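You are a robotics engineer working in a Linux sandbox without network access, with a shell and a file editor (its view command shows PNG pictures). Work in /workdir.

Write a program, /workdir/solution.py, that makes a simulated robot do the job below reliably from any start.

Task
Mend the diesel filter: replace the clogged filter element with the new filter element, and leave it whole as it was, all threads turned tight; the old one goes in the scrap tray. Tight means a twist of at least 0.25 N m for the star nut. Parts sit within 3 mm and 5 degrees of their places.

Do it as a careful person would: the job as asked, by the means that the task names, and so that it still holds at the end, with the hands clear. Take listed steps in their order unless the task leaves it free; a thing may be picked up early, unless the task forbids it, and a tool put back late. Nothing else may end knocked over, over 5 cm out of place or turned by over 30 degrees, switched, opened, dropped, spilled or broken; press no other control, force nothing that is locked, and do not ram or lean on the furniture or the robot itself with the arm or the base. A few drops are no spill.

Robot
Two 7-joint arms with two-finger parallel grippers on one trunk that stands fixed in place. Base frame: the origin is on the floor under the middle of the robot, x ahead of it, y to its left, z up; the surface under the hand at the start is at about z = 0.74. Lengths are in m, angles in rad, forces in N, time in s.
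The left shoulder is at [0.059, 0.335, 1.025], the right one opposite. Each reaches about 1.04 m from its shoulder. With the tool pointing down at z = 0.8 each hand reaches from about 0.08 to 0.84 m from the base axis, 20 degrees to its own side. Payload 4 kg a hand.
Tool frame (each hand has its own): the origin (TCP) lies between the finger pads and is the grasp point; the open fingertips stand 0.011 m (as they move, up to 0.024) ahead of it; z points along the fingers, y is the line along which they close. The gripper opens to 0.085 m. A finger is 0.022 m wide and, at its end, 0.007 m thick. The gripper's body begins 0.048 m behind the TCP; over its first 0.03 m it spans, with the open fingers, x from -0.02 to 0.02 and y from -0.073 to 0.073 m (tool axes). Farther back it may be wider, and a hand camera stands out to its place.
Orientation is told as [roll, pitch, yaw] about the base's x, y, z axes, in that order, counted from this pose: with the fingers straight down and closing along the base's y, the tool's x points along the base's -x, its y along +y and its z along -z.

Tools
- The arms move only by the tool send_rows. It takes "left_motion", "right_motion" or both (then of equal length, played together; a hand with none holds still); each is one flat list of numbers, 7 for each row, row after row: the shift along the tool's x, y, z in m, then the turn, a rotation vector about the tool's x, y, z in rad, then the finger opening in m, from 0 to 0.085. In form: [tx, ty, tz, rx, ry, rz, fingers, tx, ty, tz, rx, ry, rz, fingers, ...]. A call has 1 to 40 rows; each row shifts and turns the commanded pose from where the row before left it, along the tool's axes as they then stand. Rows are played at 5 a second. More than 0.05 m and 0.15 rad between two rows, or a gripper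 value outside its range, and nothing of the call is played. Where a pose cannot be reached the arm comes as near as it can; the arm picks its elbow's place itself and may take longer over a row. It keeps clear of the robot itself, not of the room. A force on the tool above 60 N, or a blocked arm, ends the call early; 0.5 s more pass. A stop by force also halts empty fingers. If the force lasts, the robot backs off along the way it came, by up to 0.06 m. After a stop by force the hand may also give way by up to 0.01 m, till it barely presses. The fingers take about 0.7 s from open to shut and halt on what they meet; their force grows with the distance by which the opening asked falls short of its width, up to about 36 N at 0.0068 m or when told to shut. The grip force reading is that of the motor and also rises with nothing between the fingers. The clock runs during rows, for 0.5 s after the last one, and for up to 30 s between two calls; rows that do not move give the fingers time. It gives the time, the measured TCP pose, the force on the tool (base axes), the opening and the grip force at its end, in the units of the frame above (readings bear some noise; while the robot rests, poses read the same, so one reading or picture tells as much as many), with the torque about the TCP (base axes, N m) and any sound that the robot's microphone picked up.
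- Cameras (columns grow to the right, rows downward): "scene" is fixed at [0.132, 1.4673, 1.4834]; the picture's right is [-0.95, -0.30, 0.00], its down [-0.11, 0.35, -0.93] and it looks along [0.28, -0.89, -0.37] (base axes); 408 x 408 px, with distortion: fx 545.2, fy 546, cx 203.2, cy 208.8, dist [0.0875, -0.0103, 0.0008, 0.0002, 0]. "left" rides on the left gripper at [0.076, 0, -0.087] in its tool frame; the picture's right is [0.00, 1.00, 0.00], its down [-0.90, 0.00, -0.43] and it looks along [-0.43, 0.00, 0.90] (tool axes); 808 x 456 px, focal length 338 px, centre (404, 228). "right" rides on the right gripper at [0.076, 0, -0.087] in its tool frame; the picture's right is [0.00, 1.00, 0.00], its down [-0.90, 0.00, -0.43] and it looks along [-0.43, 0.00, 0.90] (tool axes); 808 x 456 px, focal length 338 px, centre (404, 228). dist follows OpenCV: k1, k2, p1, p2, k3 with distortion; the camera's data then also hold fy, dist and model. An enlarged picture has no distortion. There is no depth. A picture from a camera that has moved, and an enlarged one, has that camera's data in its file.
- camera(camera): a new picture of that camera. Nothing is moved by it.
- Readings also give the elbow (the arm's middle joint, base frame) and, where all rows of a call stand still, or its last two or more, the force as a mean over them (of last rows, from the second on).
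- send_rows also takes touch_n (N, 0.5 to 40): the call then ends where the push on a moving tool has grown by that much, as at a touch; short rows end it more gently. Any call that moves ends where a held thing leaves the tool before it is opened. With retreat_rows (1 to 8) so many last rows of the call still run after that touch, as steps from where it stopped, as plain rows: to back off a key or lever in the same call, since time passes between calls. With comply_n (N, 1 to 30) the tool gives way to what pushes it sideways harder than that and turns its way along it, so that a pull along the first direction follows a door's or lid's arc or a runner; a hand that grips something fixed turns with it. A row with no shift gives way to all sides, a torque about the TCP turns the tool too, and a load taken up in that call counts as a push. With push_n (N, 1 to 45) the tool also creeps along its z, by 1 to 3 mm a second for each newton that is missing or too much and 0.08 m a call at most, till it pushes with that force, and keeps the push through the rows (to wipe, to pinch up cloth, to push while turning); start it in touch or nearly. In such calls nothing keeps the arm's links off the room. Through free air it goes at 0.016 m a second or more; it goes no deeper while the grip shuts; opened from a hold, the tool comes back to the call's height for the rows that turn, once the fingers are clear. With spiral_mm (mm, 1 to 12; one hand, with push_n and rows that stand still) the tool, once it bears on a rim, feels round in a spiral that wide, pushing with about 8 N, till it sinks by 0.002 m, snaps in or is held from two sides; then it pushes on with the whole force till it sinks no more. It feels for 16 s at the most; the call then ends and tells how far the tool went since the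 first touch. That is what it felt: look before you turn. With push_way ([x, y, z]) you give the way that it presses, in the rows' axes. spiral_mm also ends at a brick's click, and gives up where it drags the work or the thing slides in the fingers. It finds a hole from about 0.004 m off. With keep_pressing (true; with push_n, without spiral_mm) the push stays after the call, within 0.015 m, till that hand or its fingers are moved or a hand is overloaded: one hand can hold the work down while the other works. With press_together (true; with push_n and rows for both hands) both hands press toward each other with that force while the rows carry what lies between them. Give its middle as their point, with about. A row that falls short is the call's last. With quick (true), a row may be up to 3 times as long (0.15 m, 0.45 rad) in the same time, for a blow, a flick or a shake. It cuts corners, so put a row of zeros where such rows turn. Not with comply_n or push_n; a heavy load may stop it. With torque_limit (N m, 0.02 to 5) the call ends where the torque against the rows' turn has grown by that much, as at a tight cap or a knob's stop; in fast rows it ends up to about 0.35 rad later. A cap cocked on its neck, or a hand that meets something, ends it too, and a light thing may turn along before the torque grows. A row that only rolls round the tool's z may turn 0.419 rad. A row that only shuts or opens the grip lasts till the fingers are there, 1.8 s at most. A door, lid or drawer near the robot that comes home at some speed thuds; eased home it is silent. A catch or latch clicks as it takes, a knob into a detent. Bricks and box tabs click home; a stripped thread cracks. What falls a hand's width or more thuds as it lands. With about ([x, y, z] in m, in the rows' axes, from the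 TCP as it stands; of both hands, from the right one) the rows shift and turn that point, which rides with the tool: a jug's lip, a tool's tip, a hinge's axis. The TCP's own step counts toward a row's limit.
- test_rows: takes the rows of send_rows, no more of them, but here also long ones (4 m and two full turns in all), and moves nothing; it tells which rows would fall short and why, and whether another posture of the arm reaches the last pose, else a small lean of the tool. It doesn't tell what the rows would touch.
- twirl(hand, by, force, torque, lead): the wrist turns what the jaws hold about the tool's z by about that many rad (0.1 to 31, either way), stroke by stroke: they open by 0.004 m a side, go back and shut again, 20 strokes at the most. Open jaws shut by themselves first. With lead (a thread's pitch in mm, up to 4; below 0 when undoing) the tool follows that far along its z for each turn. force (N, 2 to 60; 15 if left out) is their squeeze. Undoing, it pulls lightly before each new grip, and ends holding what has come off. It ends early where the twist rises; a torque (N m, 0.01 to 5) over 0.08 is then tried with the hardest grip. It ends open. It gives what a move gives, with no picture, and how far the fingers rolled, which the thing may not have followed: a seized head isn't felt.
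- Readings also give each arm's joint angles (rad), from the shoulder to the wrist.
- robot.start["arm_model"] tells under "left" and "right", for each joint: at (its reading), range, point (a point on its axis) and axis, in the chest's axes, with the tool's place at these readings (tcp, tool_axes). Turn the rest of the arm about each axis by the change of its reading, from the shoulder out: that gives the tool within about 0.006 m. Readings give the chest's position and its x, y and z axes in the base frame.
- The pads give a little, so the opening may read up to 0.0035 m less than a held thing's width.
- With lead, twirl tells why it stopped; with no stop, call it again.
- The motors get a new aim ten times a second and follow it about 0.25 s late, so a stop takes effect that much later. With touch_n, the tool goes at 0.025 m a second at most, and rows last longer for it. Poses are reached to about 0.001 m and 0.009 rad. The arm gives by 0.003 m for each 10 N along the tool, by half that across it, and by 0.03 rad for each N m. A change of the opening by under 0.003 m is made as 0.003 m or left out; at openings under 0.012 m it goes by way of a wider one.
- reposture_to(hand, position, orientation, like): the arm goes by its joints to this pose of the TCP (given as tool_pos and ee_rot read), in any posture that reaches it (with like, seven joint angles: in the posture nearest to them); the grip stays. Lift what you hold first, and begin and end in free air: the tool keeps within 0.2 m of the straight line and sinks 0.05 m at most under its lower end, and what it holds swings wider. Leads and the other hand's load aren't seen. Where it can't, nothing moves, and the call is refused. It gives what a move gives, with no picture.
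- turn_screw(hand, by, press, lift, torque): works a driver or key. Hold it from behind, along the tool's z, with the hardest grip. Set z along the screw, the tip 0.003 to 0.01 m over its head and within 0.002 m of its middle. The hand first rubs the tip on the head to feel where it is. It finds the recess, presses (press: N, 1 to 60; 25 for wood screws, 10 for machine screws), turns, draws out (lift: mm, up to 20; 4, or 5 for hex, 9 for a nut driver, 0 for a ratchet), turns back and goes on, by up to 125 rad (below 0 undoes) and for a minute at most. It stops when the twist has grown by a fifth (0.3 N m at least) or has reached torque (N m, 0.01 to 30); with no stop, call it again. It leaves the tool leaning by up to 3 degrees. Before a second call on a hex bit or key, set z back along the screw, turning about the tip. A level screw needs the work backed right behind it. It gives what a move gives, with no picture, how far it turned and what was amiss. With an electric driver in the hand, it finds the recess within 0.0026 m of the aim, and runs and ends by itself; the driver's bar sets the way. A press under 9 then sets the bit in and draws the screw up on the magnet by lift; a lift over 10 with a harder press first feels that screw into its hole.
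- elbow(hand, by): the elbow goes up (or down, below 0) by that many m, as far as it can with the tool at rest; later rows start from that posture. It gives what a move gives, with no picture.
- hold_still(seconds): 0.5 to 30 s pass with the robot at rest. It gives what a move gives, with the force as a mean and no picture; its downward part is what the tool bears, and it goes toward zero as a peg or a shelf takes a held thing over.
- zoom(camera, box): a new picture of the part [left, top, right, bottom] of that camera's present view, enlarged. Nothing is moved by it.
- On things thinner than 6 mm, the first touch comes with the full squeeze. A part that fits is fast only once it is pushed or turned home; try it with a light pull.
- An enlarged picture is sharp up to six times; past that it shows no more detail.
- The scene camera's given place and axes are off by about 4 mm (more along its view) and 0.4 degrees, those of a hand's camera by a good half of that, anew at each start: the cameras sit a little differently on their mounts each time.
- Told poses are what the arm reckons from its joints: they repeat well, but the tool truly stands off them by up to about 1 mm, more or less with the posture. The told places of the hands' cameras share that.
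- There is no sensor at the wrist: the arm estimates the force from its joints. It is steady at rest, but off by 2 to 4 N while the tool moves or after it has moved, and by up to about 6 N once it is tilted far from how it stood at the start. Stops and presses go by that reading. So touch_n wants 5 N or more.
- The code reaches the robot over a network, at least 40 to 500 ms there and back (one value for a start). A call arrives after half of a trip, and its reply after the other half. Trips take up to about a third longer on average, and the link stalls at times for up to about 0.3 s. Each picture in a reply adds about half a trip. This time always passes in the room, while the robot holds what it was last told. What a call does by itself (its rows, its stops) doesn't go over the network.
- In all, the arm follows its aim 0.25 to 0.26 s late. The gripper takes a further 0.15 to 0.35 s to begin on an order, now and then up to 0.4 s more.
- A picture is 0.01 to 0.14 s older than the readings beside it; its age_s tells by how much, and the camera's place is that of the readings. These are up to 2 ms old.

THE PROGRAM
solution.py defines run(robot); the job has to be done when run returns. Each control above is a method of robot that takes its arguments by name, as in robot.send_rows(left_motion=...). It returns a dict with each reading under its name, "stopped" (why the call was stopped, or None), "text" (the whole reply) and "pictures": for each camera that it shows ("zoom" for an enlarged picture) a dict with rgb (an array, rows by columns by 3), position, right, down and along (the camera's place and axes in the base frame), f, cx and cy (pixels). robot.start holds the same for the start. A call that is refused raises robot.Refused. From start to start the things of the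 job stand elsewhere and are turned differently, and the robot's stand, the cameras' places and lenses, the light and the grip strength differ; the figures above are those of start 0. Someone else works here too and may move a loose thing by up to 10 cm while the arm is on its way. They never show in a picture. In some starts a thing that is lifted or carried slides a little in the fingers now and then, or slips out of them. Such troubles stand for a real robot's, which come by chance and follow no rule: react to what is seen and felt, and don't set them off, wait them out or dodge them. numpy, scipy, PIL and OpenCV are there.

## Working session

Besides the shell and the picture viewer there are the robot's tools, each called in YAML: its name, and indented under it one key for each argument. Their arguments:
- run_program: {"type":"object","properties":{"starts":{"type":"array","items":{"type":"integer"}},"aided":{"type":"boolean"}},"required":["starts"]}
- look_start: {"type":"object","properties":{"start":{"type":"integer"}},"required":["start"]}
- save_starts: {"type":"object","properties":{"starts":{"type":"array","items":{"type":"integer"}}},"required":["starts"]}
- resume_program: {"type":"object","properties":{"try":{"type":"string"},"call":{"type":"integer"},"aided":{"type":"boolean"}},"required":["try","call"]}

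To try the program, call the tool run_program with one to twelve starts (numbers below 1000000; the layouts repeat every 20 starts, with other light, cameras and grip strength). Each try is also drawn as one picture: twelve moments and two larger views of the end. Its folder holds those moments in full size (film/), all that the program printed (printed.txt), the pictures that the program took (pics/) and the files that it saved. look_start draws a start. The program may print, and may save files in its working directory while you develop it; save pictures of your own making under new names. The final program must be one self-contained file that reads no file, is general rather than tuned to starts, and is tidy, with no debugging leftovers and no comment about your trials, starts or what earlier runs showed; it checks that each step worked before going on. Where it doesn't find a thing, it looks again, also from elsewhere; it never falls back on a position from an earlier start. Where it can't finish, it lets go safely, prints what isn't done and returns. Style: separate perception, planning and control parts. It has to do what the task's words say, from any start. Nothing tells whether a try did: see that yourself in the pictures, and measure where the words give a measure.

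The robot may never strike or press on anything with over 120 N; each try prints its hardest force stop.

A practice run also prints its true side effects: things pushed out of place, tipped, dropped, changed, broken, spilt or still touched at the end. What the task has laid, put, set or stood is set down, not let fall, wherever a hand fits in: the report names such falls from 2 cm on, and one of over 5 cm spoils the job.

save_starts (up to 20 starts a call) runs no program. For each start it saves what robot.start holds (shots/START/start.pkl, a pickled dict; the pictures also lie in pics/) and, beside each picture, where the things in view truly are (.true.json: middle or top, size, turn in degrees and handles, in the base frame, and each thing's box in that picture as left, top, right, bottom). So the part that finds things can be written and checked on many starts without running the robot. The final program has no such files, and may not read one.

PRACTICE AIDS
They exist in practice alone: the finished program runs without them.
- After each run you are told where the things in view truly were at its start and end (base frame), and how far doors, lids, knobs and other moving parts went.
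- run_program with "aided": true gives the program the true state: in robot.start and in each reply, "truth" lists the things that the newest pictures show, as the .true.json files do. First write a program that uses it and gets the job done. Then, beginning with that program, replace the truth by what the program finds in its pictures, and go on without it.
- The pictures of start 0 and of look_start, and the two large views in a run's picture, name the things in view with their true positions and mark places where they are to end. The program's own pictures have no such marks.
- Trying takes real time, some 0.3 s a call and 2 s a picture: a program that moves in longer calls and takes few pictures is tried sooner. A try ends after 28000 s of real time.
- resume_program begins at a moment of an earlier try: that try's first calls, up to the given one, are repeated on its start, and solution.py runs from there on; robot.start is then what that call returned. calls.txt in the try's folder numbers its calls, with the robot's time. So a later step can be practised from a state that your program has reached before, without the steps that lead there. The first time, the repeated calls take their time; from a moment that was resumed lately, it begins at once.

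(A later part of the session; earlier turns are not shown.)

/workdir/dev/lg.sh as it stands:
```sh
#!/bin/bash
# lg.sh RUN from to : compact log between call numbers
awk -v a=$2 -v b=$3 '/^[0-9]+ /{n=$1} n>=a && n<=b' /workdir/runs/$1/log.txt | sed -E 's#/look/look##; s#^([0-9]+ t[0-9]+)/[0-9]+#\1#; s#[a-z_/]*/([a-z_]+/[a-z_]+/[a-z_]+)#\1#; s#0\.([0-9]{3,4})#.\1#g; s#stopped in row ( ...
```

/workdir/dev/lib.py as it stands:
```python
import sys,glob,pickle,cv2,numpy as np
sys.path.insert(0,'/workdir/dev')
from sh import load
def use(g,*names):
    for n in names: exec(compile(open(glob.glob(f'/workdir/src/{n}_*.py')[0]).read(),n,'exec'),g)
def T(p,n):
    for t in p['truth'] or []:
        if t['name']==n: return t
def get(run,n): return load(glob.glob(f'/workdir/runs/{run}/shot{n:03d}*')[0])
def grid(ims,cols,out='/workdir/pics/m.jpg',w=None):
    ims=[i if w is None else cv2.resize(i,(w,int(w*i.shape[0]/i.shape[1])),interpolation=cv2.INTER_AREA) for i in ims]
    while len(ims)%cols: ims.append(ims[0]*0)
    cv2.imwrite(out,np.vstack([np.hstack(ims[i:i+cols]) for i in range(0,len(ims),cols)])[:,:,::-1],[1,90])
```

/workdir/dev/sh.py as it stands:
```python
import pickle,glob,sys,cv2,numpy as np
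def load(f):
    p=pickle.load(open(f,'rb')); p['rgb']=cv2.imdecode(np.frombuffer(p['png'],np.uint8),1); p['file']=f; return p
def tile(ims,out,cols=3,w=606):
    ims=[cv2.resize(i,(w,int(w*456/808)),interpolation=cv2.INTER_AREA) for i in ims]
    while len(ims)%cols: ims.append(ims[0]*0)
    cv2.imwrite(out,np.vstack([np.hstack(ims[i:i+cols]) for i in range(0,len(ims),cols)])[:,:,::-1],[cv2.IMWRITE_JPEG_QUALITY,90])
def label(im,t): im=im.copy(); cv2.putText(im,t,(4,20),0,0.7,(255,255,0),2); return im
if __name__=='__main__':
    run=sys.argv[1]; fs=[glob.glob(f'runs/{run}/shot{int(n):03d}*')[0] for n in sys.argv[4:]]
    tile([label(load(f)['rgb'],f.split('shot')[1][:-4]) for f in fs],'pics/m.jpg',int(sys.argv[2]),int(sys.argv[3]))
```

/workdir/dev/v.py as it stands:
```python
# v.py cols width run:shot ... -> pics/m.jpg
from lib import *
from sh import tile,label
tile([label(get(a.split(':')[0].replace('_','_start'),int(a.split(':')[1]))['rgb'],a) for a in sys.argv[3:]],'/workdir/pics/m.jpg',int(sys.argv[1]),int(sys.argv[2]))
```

```bash
cd /workdir; dev/lg.sh 030_start77 120 148 190 | grep -v 'NONE near' | cut -c1-190 | head -70; ls runs/030_start77/*.pkl | tail -6; python3 dev/v.py 2 640 030_77:35 030_77:37 030_77:39 030_77:40
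```

```text
120 t271 hover_over/travel/move 11  p .4754 .3394 .9728 r -3.135 F 0.1 -1.4 -0.9 Mz 0.15 w .078 j7 .429 j13 0.7 1.0
121 zoom #33 hover_over/sight/glance
  locate new element 0.1s .4737 .3378 .7521 yaw -0.0 lean 0.0 moved -0.2 0.0 0.9 m 82 err 0.7 -0.2 0.1
122 t273 grasp/travel/move 6  p .4744 .3391 .8649 r -3.136 F -0.3 -0.9 0.5 Mz 0.08 w .078 j7 .578 j13 0.6 0.9
123 t276 lower_round/lower_to/feel 8 {'touch_n': 6.0} p .4742 .3381 .8345 r -3.136 F -0.3 -2.3 0.0 Mz 0.13 w .078 j7 0.62 j13 0.5 0.8
124 zoom #34 pick/grasp/glance
  locate new element 0.1s .4736 .3376 .7519 yaw -0.0 lean 0.0 moved -0.1 -0.2 -0.2 m 88 err 0.6 -0.4 -0.1
125 t277 pick/grasp/move 2  p .4744 .3382 .8349 r -3.136 F -0.3 -2.3 0.0 Mz 0.14 w .078 j7 0.62 j13 0.5 0.8
126 t279 grasp/shut_on/set_fingers 1  p .4744 .3381 .8349 r -3.136 F 0.2 -2.2 0.2 Mz 0.12 w .0552 j7 0.62 j13 0.5 0.8
127 t280 start_on_stud/pick/move 4  p .4746 .3390 .8547 r -3.136 F -0.1 -1.1 -1.3 Mz -0.07 w .0552 j7 .586 j13 0.5 0.8
128 t282 carry/travel/move 13  p .4745 .3395 .9751 r -3.135 F -0.1 -1.4 0.7 Mz -0.02 w 0.0 j7 .421 j13 0.6 1.0 STOP4 the held thing left the tool
>>> Trying again: a part slipped out of the fingers.
129 t284 regroup/set_fingers 1  p .4746 .3397 .9750 r -3.135 F -0.1 -1.2 0.7 Mz -0.02 w .0852 j7 .421 j13 0.6 1.0
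130 t285 regroup/wait hold_still {'seconds': 1.0} p .4746 .3397 .9750 r -3.135 F -0.1 -1.2 0.7 Mz -0.03 w .0852 j7 .421 j13 0.6 1.0
131 t288 follow_filter/travel/move 11  p .5362 .0701 1.0793 r 2.634 F 0.9 -1.0 0.9 Mz 0.15 w .0852 j7 .281 j13 0.8 0.8
132 zoom #35 regroup/follow_filter
  T new element .421 .253 .773 35.0 83
  T pressure plate .557 .248 .752 -74.0 0
  T spring .558 .248 .756 -74.0 0
  T dome .375 .201 0.74 -84.0 0
  locate filter bowl 0.9s .5363 .0702 .7529 yaw -0.1 lean 0.0 moved -0.0 0.4 0.9 m 182 err 1.3 0.2 0.9
133 t292 tour/travel/move 11  p .4737 .3389 1.0801 r -3.136 F -0.2 -2.0 1.1 Mz 0.08 w .0852 j7 .307 j13 0.7 1.0
134 camera #36 regroup/search/scan
  locate new element 0.5s .4111 .2960 .7786 yaw -73.4 lean 90.5 moved -22.6 -42.7 -1.1 m 66 err 1.5 4.7 5.3
135 zoom #37 regroup/search/scan
  locate new element 1.0s .4353 .2165 .7788 yaw 110.1 lean 96.6 moved 52.8 -41.2 11.1 m 71 err 0.7 0.9 1.2
  locate new element 0.1s .4084 .2913 .7705 yaw -70.0 lean 83.3 moved -2.7 -4.7 -8.2 m 71 err 1.0 1.0 2.1
136 zoom #38 regroup/sight/glance
  locate dome 0.1s .3766 .2028 .7424 yaw 6.1 lean 0.0 moved 0.2 1.5 1.8 m 91 err 1.6 1.8 2.4
137 t298 sight_stud/travel/move 11  p .5366 .0696 1.0168 r 3.034 F -0.2 -1.0 0.8 Mz 0.09 w .0852 j7 -.054 j13 0.9 0.8
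138 zoom #39 start_on_stud/sight_stud/sight_filter
  locate filter bowl 0.4s .5360 .0698 .7525 yaw -0.1 lean 0.0 moved -0.3 0.1 0.5 m 178 err 1.0 -0.2 0.5
139 t301 hover_over/travel/move 7  p .4374 .2117 .9743 r -3.058 F 0.7 -2.6 0.4 Mz -0.03 w .0852 j7 -.002 j13 1.0 1.0
140 t302 approach/hover_over/set_fingers 1  p .4374 .2118 .9743 r -3.058 F 0.7 -2.6 0.4 Mz -0.03 w .078 j7 -.002 j13 1.0 1.0
141 zoom #40 hover_over/sight/glance
  locate new element 0.5s .4080 .2900 .7676 yaw -69.5 lean 81.8 moved -0.4 -1.4 -2.9 m 80 err 1.0 -0.1 0.3
142 t306 tour/travel/move 8  p .5360 .0698 1.0791 r 2.635 F -0.6 -1.5 0.5 Mz 0.09 w .078 j7 .278 j13 0.8 0.8
143 camera #41 approach/stand_up/free_spots
144 t309 hover_over/travel/move 8  p .4376 .2116 .9749 r -3.056 F 0.0 -0.9 -0.2 Mz 0.17 w .078 j7 -0.01 j13 1.0 1.0
145 zoom #42 hover_over/sight/glance
  locate new element 0.5s .4079 .2900 .7675 yaw -69.4 lean 81.9 moved -0.1 0.0 -0.0 m 78 err 0.9 -0.1 0.2
>>> Stopped: the new element lies where the hand can't take it. Not done: fit the new element; fit the pressure plate; see that the spring sits on the pressure plate; fit the dome; screw the
146 t311 withdraw/set_fingers 1  p .4378 .2115 .9748 r -3.056 F 0.0 -1.0 -0.3 Mz 0.16 w .0852 j7 -0.01 j13 1.0 1.0
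147 t312 withdraw/rise_to/move 2  p .4379 .2113 .9800 r -3.058 F 0.4 -1.6 -0.6 Mz 0.12 w .0852 j7 -.017 j13 1.0 1.0
148 t314 withdraw/move 6  p .4376 .2115 1.1000 r -3.056 F 0.5 -2.0 -0.8 Mz 0.12 w .0852 j7 -.124 j13 1.1 1.0
mount 0.1 -0.1 -1.5 4.3 -2.8 0.5
runs/030_start77/shot037_scan.pkl
runs/030_start77/shot038_glance.pkl
runs/030_start77/shot039_sight_filter.pkl
runs/030_start77/shot040_glance.pkl
runs/030_start77/shot041_free_spots.pkl
runs/030_start77/shot042_glance.pkl
```

View /workdir/pics/m.jpg

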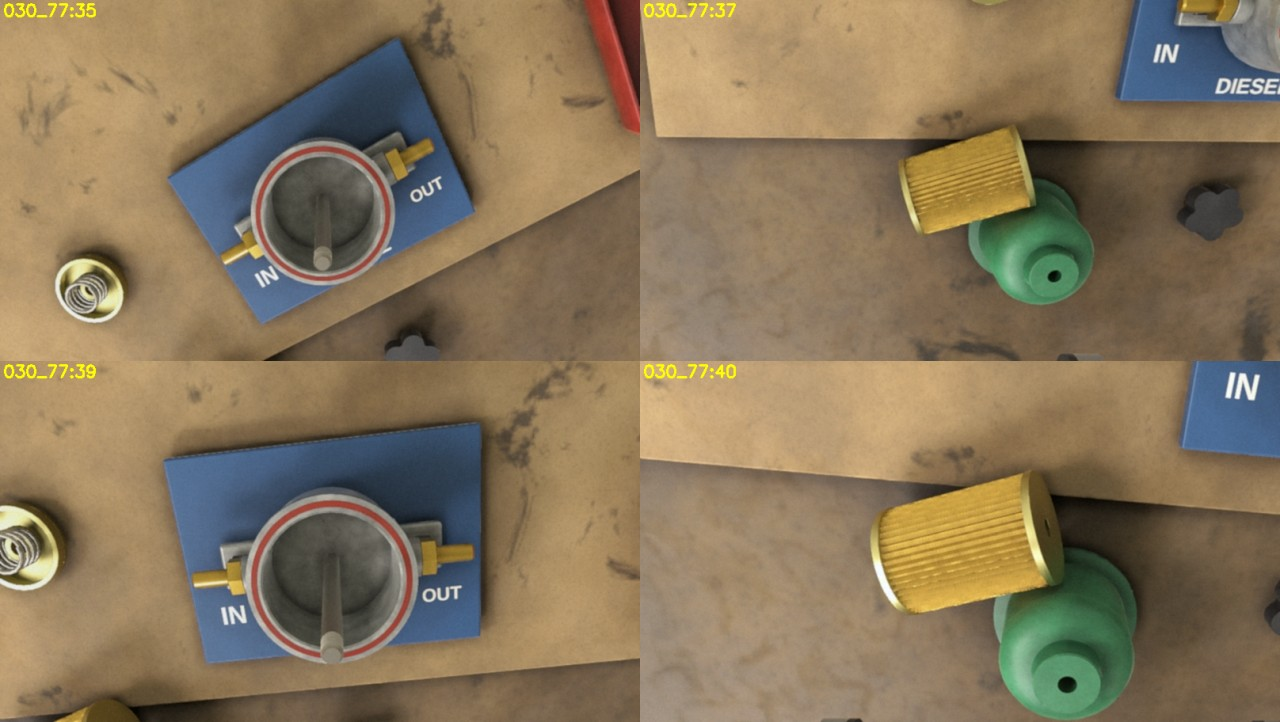

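```bash
cd /workdir; dev/lg.sh 030_start40 110 150 190 | grep -v 'NONE near' | cut -c1-190 | head -75; python3 dev/v.py 2 640 030_40:31 030_40:32 030_40:35 030_40:36
```

```text
110 t265 carry/travel/move 6  p .5787 -.1515 1.0189 r .005 -.548 -.246 F -0.3 1.6 0.0 Mz -0.21 w .0661 j7 2.429 j13 1.0 0.2 heard: thud
111 t267 carry/travel/move 1  p .5783 -.1512 1.0190 r .002 -.550 -.246 F 0.5 1.0 -0.2 Mz -0.27 w 0.0 j7 2.429 j13 1.0 0.2
>>> Trying again: a part slipped out of the fingers.
112 t269 regroup/set_fingers 1  p .5783 -.1512 1.0189 r .002 -.550 -.246 F 0.3 1.0 -0.3 Mz -0.27 w .0848 j7 2.429 j13 1.0 0.2
113 t270 regroup/wait hold_still {'seconds': 1.0} p .5783 -.1512 1.0189 r .002 -.550 -.246 F 0.4 0.9 -0.3 Mz -0.27 w .0848 j7 2.429 j13 1.0 0.2
114 t276 follow_filter/travel/move 26  p .5846 .0710 1.0802 r 2.679 F -0.7 -0.9 0.4 Mz -0.2 w .0848 j7 .175 j13 0.6 0.5
115 zoom #29 regroup/follow_filter
  T clogged element 0.58 -.068 .752 -102.0 0
  locate filter bowl 0.9s .5846 .0714 .7532 yaw -0.7 lean 0.0 moved -0.2 0.3 1.2 m 185 err -0.4 1.4 1.2
116 t280 tour/travel/move 7  p .5077 -.0851 1.0799 r .000 .229 2.389 F 1.0 0.2 1.9 Mz -0.17 w .0848 j7 .188 j13 1.0 0.5
117 camera #30 regroup/search/scan
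  locate clogged element 0.3s .5807 -.0673 .7502 yaw -0.0 lean 0.0 moved 2.3 83.8 -1.8 m 88 err 0.7 0.7 -1.8
  locate clogged element 5.4s .5816 -.0381 .7816 yaw -91.3 lean 90.1 moved 43.3 113.0 1.9 m 32 err 1.6 29.9 29.6
118 zoom #31 regroup/search/scan
  locate clogged element 0.2s .5802 -.0672 .7512 yaw -0.0 lean 0.0 moved -0.5 0.0 -0.8 m 84 err 0.2 0.8 -0.8
  locate clogged element 0.0s .5802 -.0672 .7511 yaw -0.0 lean 0.0 moved -0.5 0.0 0.9 m 83 err 0.2 0.8 -0.9
119 zoom #32 regroup/sight/glance
  locate scrap tray 0.3s .5860 -.1965 .7443 yaw -0.6 lean 0.0 moved -0.7 -0.4 -1.1 m 45 err 1.0 -1.5 -11.7
120 t290 scrap/travel/move 2  p .4916 -.1012 1.0799 r -.002 .304 2.350 F 0.5 1.6 0.8 Mz -0.29 w .0848 j7 .195 j13 1.0 0.5
121 zoom #33 scrap/sight/glance
  locate scrap tray 0.2s .5875 -.1973 .7415 yaw -0.6 lean 0.0 moved 1.5 -0.8 -2.7 m 44 err 2.5 -2.3 -14.5
122 zoom #34 is_scrapped/sight/glance
  locate clogged element 0.1s .5808 -.0669 .7507 yaw -0.0 lean 0.0 moved 0.6 0.3 -0.5 m 79 err 0.8 1.1 -1.3
123 t296 hover_over/travel/move 21  p .5807 -.0676 .9748 r .000 -.551 .445 F -1.4 -0.2 0.2 Mz 0.0 w .0848 j7 1.78 j13 1.1 0.4
124 t297 approach/hover_over/set_fingers 1  p .5808 -.0675 .9745 r .000 -.551 .447 F -1.5 -0.2 0.3 Mz 0.0 w .0781 j7 1.78 j13 1.1 0.4
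125 zoom #35 hover_over/sight/glance
  locate clogged element 0.2s .5792 -.0661 .7517 yaw -0.0 lean 0.0 moved -1.7 0.8 1.0 m 72 err -0.8 1.9 -0.3
126 t299 grasp/travel/move 6  p .5791 -.0663 .8594 r .000 -.553 .447 F -0.5 0.1 0.0 Mz -0.12 w .0781 j7 1.665 j13 1.1 0.4
127 t302 lower_round/lower_to/feel 8 {'touch_n': 6.0} p .5795 -.0659 .8280 r .000 -.553 .447 F -1.1 -0.7 1.7 Mz -0.09 w .0781 j7 1.632 j13 1.1 0.4
128 zoom #36 pick/grasp/glance
>>> Trying again: the clogged element isn't between the fingers.
129 t304 regroup/set_fingers 1  p .5795 -.0664 .8285 r .000 -.553 .447 F -1.1 -0.6 1.6 Mz -0.04 w .0848 j7 1.634 j13 1.1 0.4
130 t306 regroup/wait hold_still {'seconds': 1.0} p .5795 -.0664 .8285 r .000 -.553 .447 F -1.3 -0.6 1.7 Mz -0.04 w .0848 j7 1.634 j13 1.1 0.4
131 t308 regroup/rise_to/move 7  p .5791 -.0664 .9699 r .000 -.551 .447 F -0.8 0.0 -0.2 Mz -0.2 w .0848 j7 1.772 j13 1.1 0.4
132 t313 scrap/travel/move 21  p .4921 -.1012 1.0799 r .003 .304 2.356 F 1.8 -0.1 -0.2 Mz -0.22 w .0848 j7 .194 j13 1.0 0.5
133 zoom #37 scrap/sight/glance
  locate scrap tray 0.2s .5874 -.1974 .7417 yaw -0.6 lean 0.0 moved -0.1 -0.1 0.1 m 53 err 2.4 -2.4 -14.3
134 zoom #38 is_scrapped/sight/glance
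  locate clogged element 0.1s .5808 -.0670 .7510 yaw -0.0 lean 0.0 moved 1.6 -0.8 -0.7 m 84 err 0.8 1.0 -1.0
135 t319 hover_over/travel/move 21  p .5802 -.0674 .9749 r -.002 -.548 .445 F -0.4 0.3 0.8 Mz 0.02 w .0848 j7 1.792 j13 1.1 0.4
136 t320 approach/hover_over/set_fingers 1  p .5803 -.0672 .9748 r -.002 -.548 .445 F -0.4 0.3 0.8 Mz 0.01 w .0781 j7 1.792 j13 1.1 0.4
137 zoom #39 hover_over/sight/glance
  locate clogged element 0.2s .5793 -.0665 .7518 yaw -0.0 lean 0.0 moved -1.4 0.4 0.9 m 73 err -0.7 1.5 -0.2
138 t322 grasp/travel/move 6  p .5799 -.0666 .8594 r -.002 -.548 .445 F -0.7 -0.3 1.0 Mz -0.01 w .0781 j7 1.682 j13 1.1 0.4
139 t325 lower_round/lower_to/feel 8 {'touch_n': 6.0} p .5802 -.0667 .8282 r -.002 -.548 .445 F -1.4 0.4 2.0 Mz -0.03 w .0781 j7 1.651 j13 1.1 0.4
140 zoom #40 pick/grasp/glance
>>> Trying again: the clogged element isn't between the fingers.
141 t326 regroup/set_fingers 1  p .5804 -.0670 .8287 r -.004 -.548 .447 F -1.2 0.3 1.9 Mz -0.02 w .0848 j7 1.651 j13 1.1 0.4
142 t328 regroup/wait hold_still {'seconds': 1.0} p .5804 -.0670 .8286 r -.004 -.548 .447 F -1.3 0.3 2.0 Mz -0.01 w .0848 j7 1.651 j13 1.1 0.4
143 t330 regroup/rise_to/move 7  p .5795 -.0665 .9698 r -.004 -.548 .445 F -0.1 -1.9 0.4 Mz 0.1 w .0848 j7 1.787 j13 1.1 0.4
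144 t335 scrap/travel/move 21  p .4922 -.1009 1.0801 r .000 .309 2.351 F 1.3 0.4 0.8 Mz -0.16 w .0848 j7 .208 j13 1.1 0.5
145 zoom #41 scrap/sight/glance
  locate scrap tray 0.2s .5876 -.1972 .7417 yaw -0.7 lean 0.0 moved 0.3 0.2 0.1 m 52 err 2.6 -2.2 -14.3
146 zoom #42 is_scrapped/sight/glance
  locate clogged element 0.1s .5809 -.0668 .7512 yaw -0.0 lean 0.0 moved 1.5 -0.3 -0.6 m 85 err 0.9 1.2 -0.8
147 t342 hover_over/travel/move 21  p .5804 -.0672 .9748 r -.003 -.548 .447 F 0.0 0.1 1.2 Mz -0.14 w .0848 j7 1.791 j13 1.1 0.4
148 t343 approach/hover_over/set_fingers 1  p .5804 -.0672 .9748 r -.003 -.548 .447 F 0.0 0.1 1.3 Mz -0.13 w .0781 j7 1.791 j13 1.1 0.4
149 zoom #43 hover_over/sight/glance
  locate clogged element 0.2s .5792 -.0663 .7518 yaw -0.0 lean 0.0 moved -1.7 0.5 0.6 m 71 err -0.8 1.7 -0.2
150 t345 grasp/travel/move 6  p .5797 -.0664 .8597 r -.003 -.550 .447 F -0.8 -0.1 1.1 Mz -0.14 w .0781 j7 1.682 j13 1.1 0.4
```

View /workdir/pics/m.jpg

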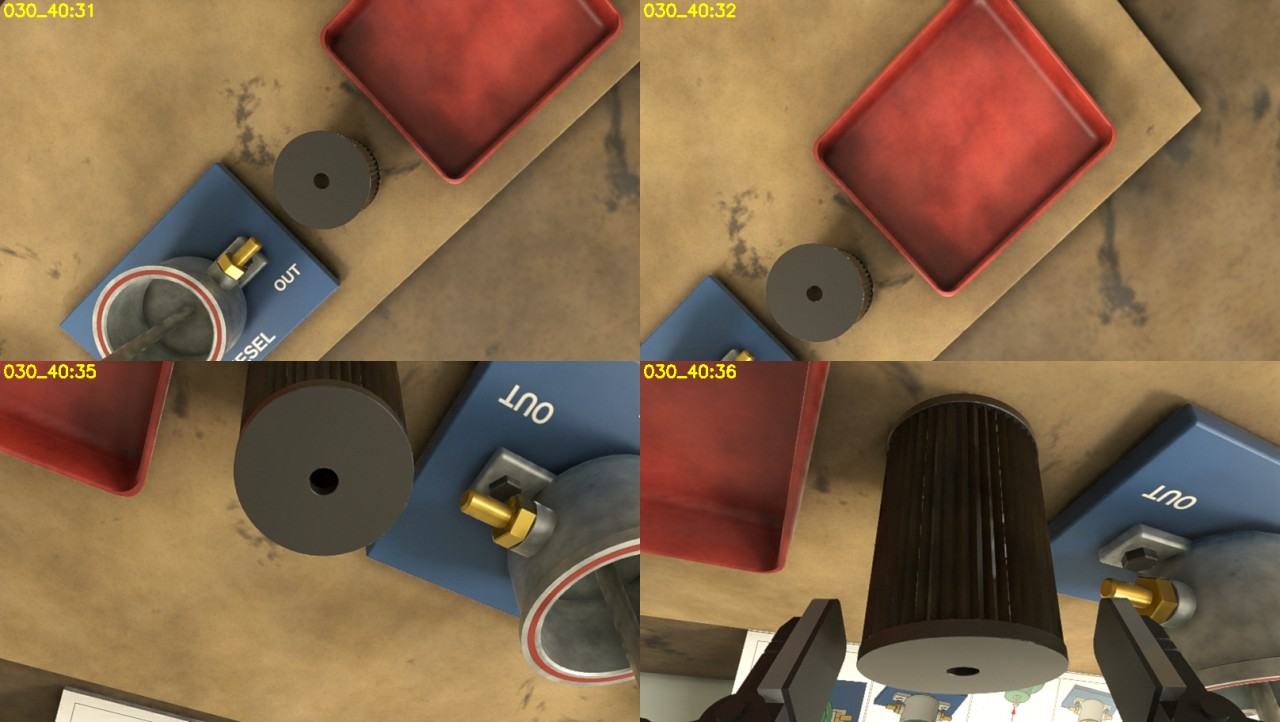

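```bash
cd /workdir; ls; wc -l src/*; cat dev/build.sh; cat src/a_geometry.py src/b_models.py
```

```text
__pycache__
data
dev
pics
runs
shots
solution.py
src
start0
tab.py
  102 src/a_geometry.py
  222 src/b_models.py
  389 src/c_perception.py
  317 src/d_planning.py
  171 src/e_control.py
  608 src/f_job.py
 1809 total
#!/bin/bash
# build.sh [dev] [out]: concatenates src/*.py (and the tracing tail) into solution.py
cd /workdir; out=${2:-solution.py}
cat src/[a-f]_*.py > $out
[ "$1" = dev ] && cat dev/trace.py >> $out
python3 -m py_compile $out && wc -l $out
"""Mend the diesel filter: fit the new element and put the clogged one in the scrap tray.

The left arm does the work, guided by its hand camera; the right arm stands aside.
Sections: geometry, part models, perception, planning, control, the job.
Lengths are in metres and angles in radians, unless a name says otherwise.
"""
from contextlib import suppress
from dataclasses import dataclass, replace
from functools import cache
from itertools import chain, islice, product

import cv2
import numpy as np
from scipy.optimize import least_squares
from scipy.spatial.transform import Rotation

# ======================================================================================
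# Geometry
# ======================================================================================

MM = 0.001
TURN = 2 * np.pi
UP = np.array([0.0, 0.0, 1.0])
TOOL_DOWN = np.diag([-1.0, 1.0, -1.0])


def rotation(vector):
    return Rotation.from_rotvec(vector).as_matrix()


def rotation_vector(matrix):
    return Rotation.from_matrix(matrix).as_rotvec()


def unit(vectors):
    return vectors / np.maximum(np.linalg.norm(vectors, axis=-1, keepdims=True), 1e-12)


def at_height(point, z):
    return np.array([point[0], point[1], z])


def flat_distance(a, b):
    return float(np.hypot(a[0] - b[0], a[1] - b[1]))


def nearest_angle(angle, near, period=TURN):
    """The angle that equals `angle` up to whole periods and lies closest to `near`."""
    return angle + period * np.round((near - angle) / period)


class Pose:
    """A place `p` and axes `R`."""

    def __init__(self, p, R=np.eye(3)):
        self.p = np.array(p, float)
        self.R = np.array(R, float)

    @staticmethod
    def upright(p, yaw=0.0):
        return Pose(p, rotation(yaw * UP))

    @staticmethod
    def of_tool(p, yaw, tilt=0.0):
        """Fingers down, then leaned by `tilt` towards the heading `yaw`."""
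        return Pose(p, rotation(yaw * UP) @ rotation([0, -tilt, 0]) @ TOOL_DOWN)

    @property
    def yaw(self):
        return float(np.arctan2(-self.R[0, 1], self.R[1, 1]))

    @property
    def lean(self):
        return float(np.arccos(np.clip(self.R[2, 2], -1, 1)))

    @property
    def is_fallen(self):
        return self.lean > 0.6

    def to_world(self, points):
        return np.asarray(points) @ self.R.T + self.p

    def to_local(self, points):
        return (np.asarray(points) - self.p) @ self.R

    def inverse(self):
        return Pose(-self.p @ self.R, self.R.T)

    def __matmul__(self, other):
        return Pose(self.to_world(other.p), self.R @ other.R)

    def shifted(self, shift):
        return Pose(self.p + shift, self.R)

    def at_height(self, z):
        return Pose(at_height(self.p, z), self.R)

    def nudged(self, change):
        """Shifted by change[:3] and turned in place by the rotation vector change[3:]."""
        return Pose(self.p + change[:3], rotation(change[3:]) @ self.R)


# ======================================================================================
# Part models. Figures are in millimetres, from the middle of the part's foot.
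# ======================================================================================

def edge_loop(x, y, z, seen="top"):
    """Rows of (point, tangent, facing) along a closed, counter-clockwise outline.

    A sample shows when its facing points to the eye: from the "top", from the "bottom", where
    the wall of the outline is in sight ("near") or where it is not ("far").
    """
    points = np.column_stack([x, y, np.full(len(x), z)]) * MM
    tangents = unit(np.roll(points, -1, 0) - np.roll(points, 1, 0))
    outward = np.cross(tangents, UP)
    facing = {"top": 0 * outward + UP, "bottom": 0 * outward - UP, "near": outward, "far": -outward}[seen]
    return np.hstack([points, tangents, facing])


def ring(radius, z, seen="top"):
    angles = np.linspace(0, TURN, int(np.clip(2.5 * radius, 24, 80)), endpoint=False)
    return edge_loop(radius * np.cos(angles), radius * np.sin(angles), z, seen)


def star_radius(angles):
    return sum(c * np.cos(5 * k * angles) for k, c in enumerate((18.63, 2.68, -0.56, 0.13)))


def star(z, seen="top"):
    angles = np.linspace(0, TURN, 100, endpoint=False)
    return edge_loop(star_radius(angles) * np.cos(angles), star_radius(angles) * np.sin(angles), z, seen)


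def coil(lift):
    turns = np.linspace(0, 5, 120)
    z = np.interp(turns, (0, 1, 4, 5), (0, 2.2, 21.3, 23.5)) + lift
    return edge_loop(10.2 * np.cos(TURN * turns), 10.2 * np.sin(TURN * turns), z, "near")[1:-1]


def rectangle(half_x, half_y, z, seen="top"):
    run = np.linspace(-0.88, 0.88, 24)
    one = np.ones_like(run)
    loop = edge_loop(half_x * np.r_[one, -run, -one, run], half_y * np.r_[run, one, -run, -one], z, seen)
    return loop.reshape(4, -1, 9)[:, 1:-1].reshape(-1, 9)


def wall(*profile, scale=np.ones_like):
    """A grid of points and normals on the wall with this rising (radius, z) profile.
    It is round, unless `scale` varies the radius with the angle."""
    def spokes(offset):
        angles = np.linspace(0, TURN, 73) + offset
        return (scale(angles) * [np.cos(angles), np.sin(angles), 0 * angles]).T[:, None]

    profile = np.array(profile, float) * MM
    rows = [(*(start + share * run), *unit(run)) for start, run in zip(profile, np.diff(profile, axis=0))
            for share in np.linspace(0, 1, 2 + int(np.linalg.norm(run) / (3 * MM)))]
    radius, z, outward, upward = np.transpose(rows)[..., None]
    normals = np.cross(spokes(0.01) - spokes(-0.01), outward * spokes(0) + upward * UP)
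    return radius * spokes(0) + z * UP, unit(normals)


def patch(*circles):
    """Points on these (radius, z) circles of a part's surface, at which its colour is read."""
    return np.vstack([ring(radius, z)[::3, :3] for radius, z in circles])


class Shape:
    """What a camera sees of a part: edges, round walls, and the solid that hides things."""

    def __init__(self, loops, walls=(), solid=((0, 0), (0, 1))):
        self.loops = np.vstack(loops)
        self.walls = list(walls)
        radius, z = np.array(solid, float).T * MM
        self.levels = np.arange(z[0], z[-1] + 0.1 * MM, MM)
        self.radii = np.interp(self.levels, z, radius)

    def under(self, other, height, with_edges):
        """This shape with another standing in it on the same axis, `height` up."""
        lift = height * UP
        loops = [self.loops, other.loops + np.r_[lift, np.zeros(6)]] if with_edges else [self.loops]
        levels = np.arange(self.levels[0], max(self.levels[-1], other.levels[-1] + height) + 0.1 * MM, MM)
        radii = np.maximum(np.interp(levels, self.levels, self.radii, 0, 0),
                           np.interp(levels - height, other.levels, other.radii, 0, 0))
        return Shape(loops, self.walls + [(grid + lift, normals) for grid, normals in other.walls],
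                     np.column_stack([radii, levels]) / MM)

    def edges(self, eye):
        """Points and tangents of the edges that face `eye`, all in the part's frame."""
        loops = self.loops[np.sum(self.loops[:, 6:] * (eye - self.loops[:, :3]), 1) > 0]
        points, tangents = [loops[:, :3]], [loops[:, 3:6]]
        for grid, normals in self.walls:
            facing = np.sum(normals * (eye - grid), -1)
            for a, b in ((np.s_[:-1], np.s_[1:]), (np.s_[:, :-1], np.s_[:, 1:])):
                turns = facing[a] * facing[b] < 0
                share = (facing[a][turns] / (facing[a] - facing[b])[turns])[:, None]
                point = grid[a][turns] * (1 - share) + grid[b][turns] * share
                normal = normals[a][turns] * (1 - share) + normals[b][turns] * share
                points.append(point)
                tangents.append(unit(np.cross(normal, eye - point)))
        return np.vstack(points), np.vstack(tangents)

    def hides(self, points, eye, margin):
        """Which points the solid, grown by `margin`, hides from `eye` (in the part's frame)."""
        rays = eye - points
        share = (self.levels - points[:, 2:]) / np.where(abs(rays[:, 2:]) < MM, MM, rays[:, 2:])
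        off_axis = np.hypot(points[:, :1] + share * rays[:, :1], points[:, 1:2] + share * rays[:, 1:2])
        between = (share * np.linalg.norm(rays, axis=1, keepdims=True) > MM) & (share < 1)
        return np.any(between & (off_axis < self.radii + margin), 1)


@dataclass(eq=False, repr=False)
class Part:
    """A thing of the job: its shape, where and what its colour is, and how it is gripped."""
    name: str
    shape: Shape
    patch: np.ndarray
    colour: str
    height: float
    radius: float
    period: float = 0.0         # yaw after which it looks the same; 0 for round parts
    seat: float = 0.0           # its foot above the filter's foot when it is in place
    grip_height: float = 0.0    # the TCP above its foot
    grip_width: float = 0.0
    clearance: float = 10 * MM  # kept over the stud's tip: more than it can slide without leaving the fingers
    mouth: float = 0.0          # the stud's tip above its foot when the tip meets its hole
    least_support: float = 0.48     # share of its visible edges that a picture has to confirm
    least_visible: float = 0.4      # share of its edges that has to be in sight
    fallen: "Part" = None           # how it looks and is gripped when it doesn't stand upright
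    rests: tuple = ()               # the (lean, spin) in which it can then lie, in degrees

    def seen_as(self, pose):
        return self.fallen if pose.is_fallen and self.fallen else self

    def middle(self, pose):
        return pose.to_world(self.seen_as(pose).height / 2 * UP)

    def post(self, pose):
        """The x, y, radius and top of an upright cylinder round it."""
        middle, half = self.middle(pose), self.seen_as(pose).height / 2
        cos, sin = abs(np.cos(pose.lean)), np.sin(pose.lean)
        return (*middle[:2], np.hypot(self.radius, half * sin), middle[2] + half * cos + self.radius * sin)

    def resting(self, axes, spot):
        """Its pose with these axes, its middle above the spot and its lowest point level with it."""
        lowest = min((grid @ axes[2]).min() for grid, _ in self.fallen.shape.walls)
        return Pose(spot - at_height(self.middle(Pose(0 * UP, axes)), lowest), axes)

    def can_fall(self, rests, **changes):
        """This part, able to lie in these rests, in which it differs by these changes."""
        return replace(self, rests=rests, fallen=replace(self, period=TURN, **changes))


DOME_WALL = [(33.7, 12)] + [(16 + 17.7 * np.cos(a), 56.7 + 19.7 * np.sin(a)) for a in np.linspace(0, np.pi / 2, 8)]
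DOME_PROFILE = [(31.6, 0), (31.6, 6), (40.5, 6.1), (40.5, 10.4), (34.3, 10.5), *DOME_WALL[1:], (15, 76.5), (15, 85)]
CARTRIDGE = Shape([ring(28, 80), ring(4.3, 80), ring(27.6, 0, "near")], [wall((27.5, 6), (27.5, 74))],
                  [(27.3, 0), (27.3, 79)])
LYING_CARTRIDGE = dict(shape=Shape([ring(4.3, 80), ring(4.3, 0, "bottom")], [wall((9, 0), (27.7, 0), (27.7, 80), (9, 80))],
                                   [(27.3, 1), (27.3, 79)]),
                       patch=patch((27, 20), (27, 60)), grip_height=52 * MM)

BOARD = Part("board", Shape([rectangle(160, 400, 12)]), rectangle(120, 340, 12)[:, :3], "wood",
             12 * MM, 430 * MM, period=TURN / 2)
TRAY = Part("scrap tray", Shape([rectangle(64, 74, 2, "near"), rectangle(65, 75, 29, "far")]),
            rectangle(56, 66, 24)[::3, :3], "red", 30 * MM, 95 * MM, period=TURN / 2, least_visible=0.3)
BOWL = Part("filter bowl",
            Shape([rectangle(59.8, 85, 0, "near"), rectangle(60, 85, 10.7, "far"), ring(35.5, 75), ring(38.3, 75),
                   ring(41, 75, "far"), ring(3, 165)],
                  solid=[(38, 12), (38, 64), (41, 66), (41, 74), (4, 74.1), (4, 164)]),
            rectangle(54, 79, 11)[::2, :3], "blue", 165 * MM, 100 * MM, period=TURN / 2, least_visible=0.2)
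OLD_ELEMENT = Part("clogged element", CARTRIDGE, patch((12, 80), (22, 80)), "dark", 80 * MM, 28 * MM,
                   seat=26 * MM, grip_height=77 * MM, grip_width=56 * MM, clearance=26 * MM, least_support=0.55
                   ).can_fall([(90, 0)], **LYING_CARTRIDGE, colour="soot")
NEW_ELEMENT = Part("new element", CARTRIDGE, patch((12, 80), (22, 80)), "brass", 80 * MM, 28 * MM,
                   seat=26 * MM, grip_height=85 * MM, grip_width=56 * MM, clearance=15 * MM, least_support=0.55
                   ).can_fall([(90, 0)], **LYING_CARTRIDGE, colour="yellow")
PLATE = Part("pressure plate",
             Shape([ring(24, 13), ring(20.9, 13), ring(23.5, 2, "near")],
                   solid=[(23, 0), (23, 12), (12, 12.1), (12, 30)]),
             patch((22.5, 13)), "brass", 30 * MM, 24 * MM,
             seat=106 * MM, grip_height=23 * MM, grip_width=47 * MM, least_support=0.6
             ).can_fall([(180, 0), (90, 0)], height=13 * MM, grip_height=6.5 * MM, patch=patch((10, 0), (19, 0), (23, 6)),
                        shape=Shape([ring(4.3, 0, "bottom")], [wall((9, 0), (23.7, 0), (23.7, 13), (9, 13))],
                                    [(23, 1), (23, 12)]))
SPRING = Part("spring", Shape([ring(11.4, 25), ring(9, 25), coil(2.5)[::2]]), patch((10.3, 4), (10.3, 13), (10.3, 22)), "steel",
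              26 * MM, 12 * MM, seat=110 * MM, grip_height=34 * MM, grip_width=22.4 * MM, clearance=14 * MM
              ).can_fall([(90, 0), (90, 120), (90, 240)], grip_height=16 * MM,
                         shape=Shape([coil(0), coil(2.5)], [wall((11.4, 0), (11.4, 26))]))
DOME = Part("dome",
            Shape([ring(41, 8.3, "near"), ring(41, 10.2, "far"), ring(15.3, 85), ring(4.3, 85)], [wall(*DOME_WALL)],
                  [(33, 0), (33, 8), (41, 8.3), (41, 10.2), *DOME_WALL, (15.3, 84.5)]),
            patch((25, 73)), "green", 85 * MM, 41 * MM,
            seat=69 * MM, grip_height=98 * MM, grip_width=31.5 * MM, mouth=72 * MM, least_visible=0.3
            ).can_fall([(97, 0), (180, 0)], grip_height=48 * MM, grip_width=67 * MM, patch=patch((33, 20), (33, 55)),
                       shape=Shape([ring(4.3, 85)], [wall((30, 0), *DOME_PROFILE, (9, 85))], DOME_PROFILE))
NUT = Part("star nut", Shape([star(25, "far"), star(12, "near")], solid=[(8, 0), (8, 12), (16, 12.1), (16, 24)]),
           patch((4, 25), (8, 25)), "dark", 25 * MM, 22 * MM,
           period=TURN / 5, seat=154 * MM, grip_height=30 * MM, grip_width=39.6 * MM,
           clearance=17 * MM, least_support=0.65, least_visible=0.6
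           ).can_fall([(180, 0), (160, 0), (46, 0), (53, 36), (90, 36)], grip_height=18.5 * MM, patch=patch((14, 12), (14, 25)),
                      least_support=0.57,
                      shape=Shape([ring(4, 0, "bottom"), ring(10.1, 0, "bottom")],
                                  [wall((10.1, 0), (10.1, 12)), wall((0.9, 12), (1, 12), (1, 25), (0.9, 25), scale=star_radius)],
                                  [(10, 1), (10, 12), (17, 12.1), (17, 24)]))

BOWL_POSTS = [(np.array([x, y, 0]) * MM, radius * MM, top * MM) for side in (1, -1)     # base plate and unions
              for x, y, radius, top in ((30, side * 55, 38, 12), (-30, side * 55, 38, 12), (0, side * 60, 22, 50))]
SPRING_COIL = ring(10.3, 29)[:, :3]     # the spring's top coil, from the foot of the plate that carries it
NUT_PITCH = 1.25 * MM
NUT_TRAVEL = 7.5 * MM                   # from its seat to the thread's start
NUT_OFF_CENTRE = 1.3 * MM               # held by one lobe against two, its axis lies this far off the TCP
BENCH_HEIGHT = 0.74
BOARD_TOP = BENCH_HEIGHT + BOARD.height
TRAY_FLOOR = 4 * MM
BASE_PLATE = 11 * MM


def assembly(mounted):
    """The bowl with these parts in place, as one part. The nut's turn is left open."""
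    shape = BOWL.shape
    for part in mounted:
        shape = shape.under(part.shape, part.seat, with_edges=part is not NUT)
    return replace(BOWL, shape=shape, height=max([BOWL.height] + [part.seat + part.height for part in mounted]))
```

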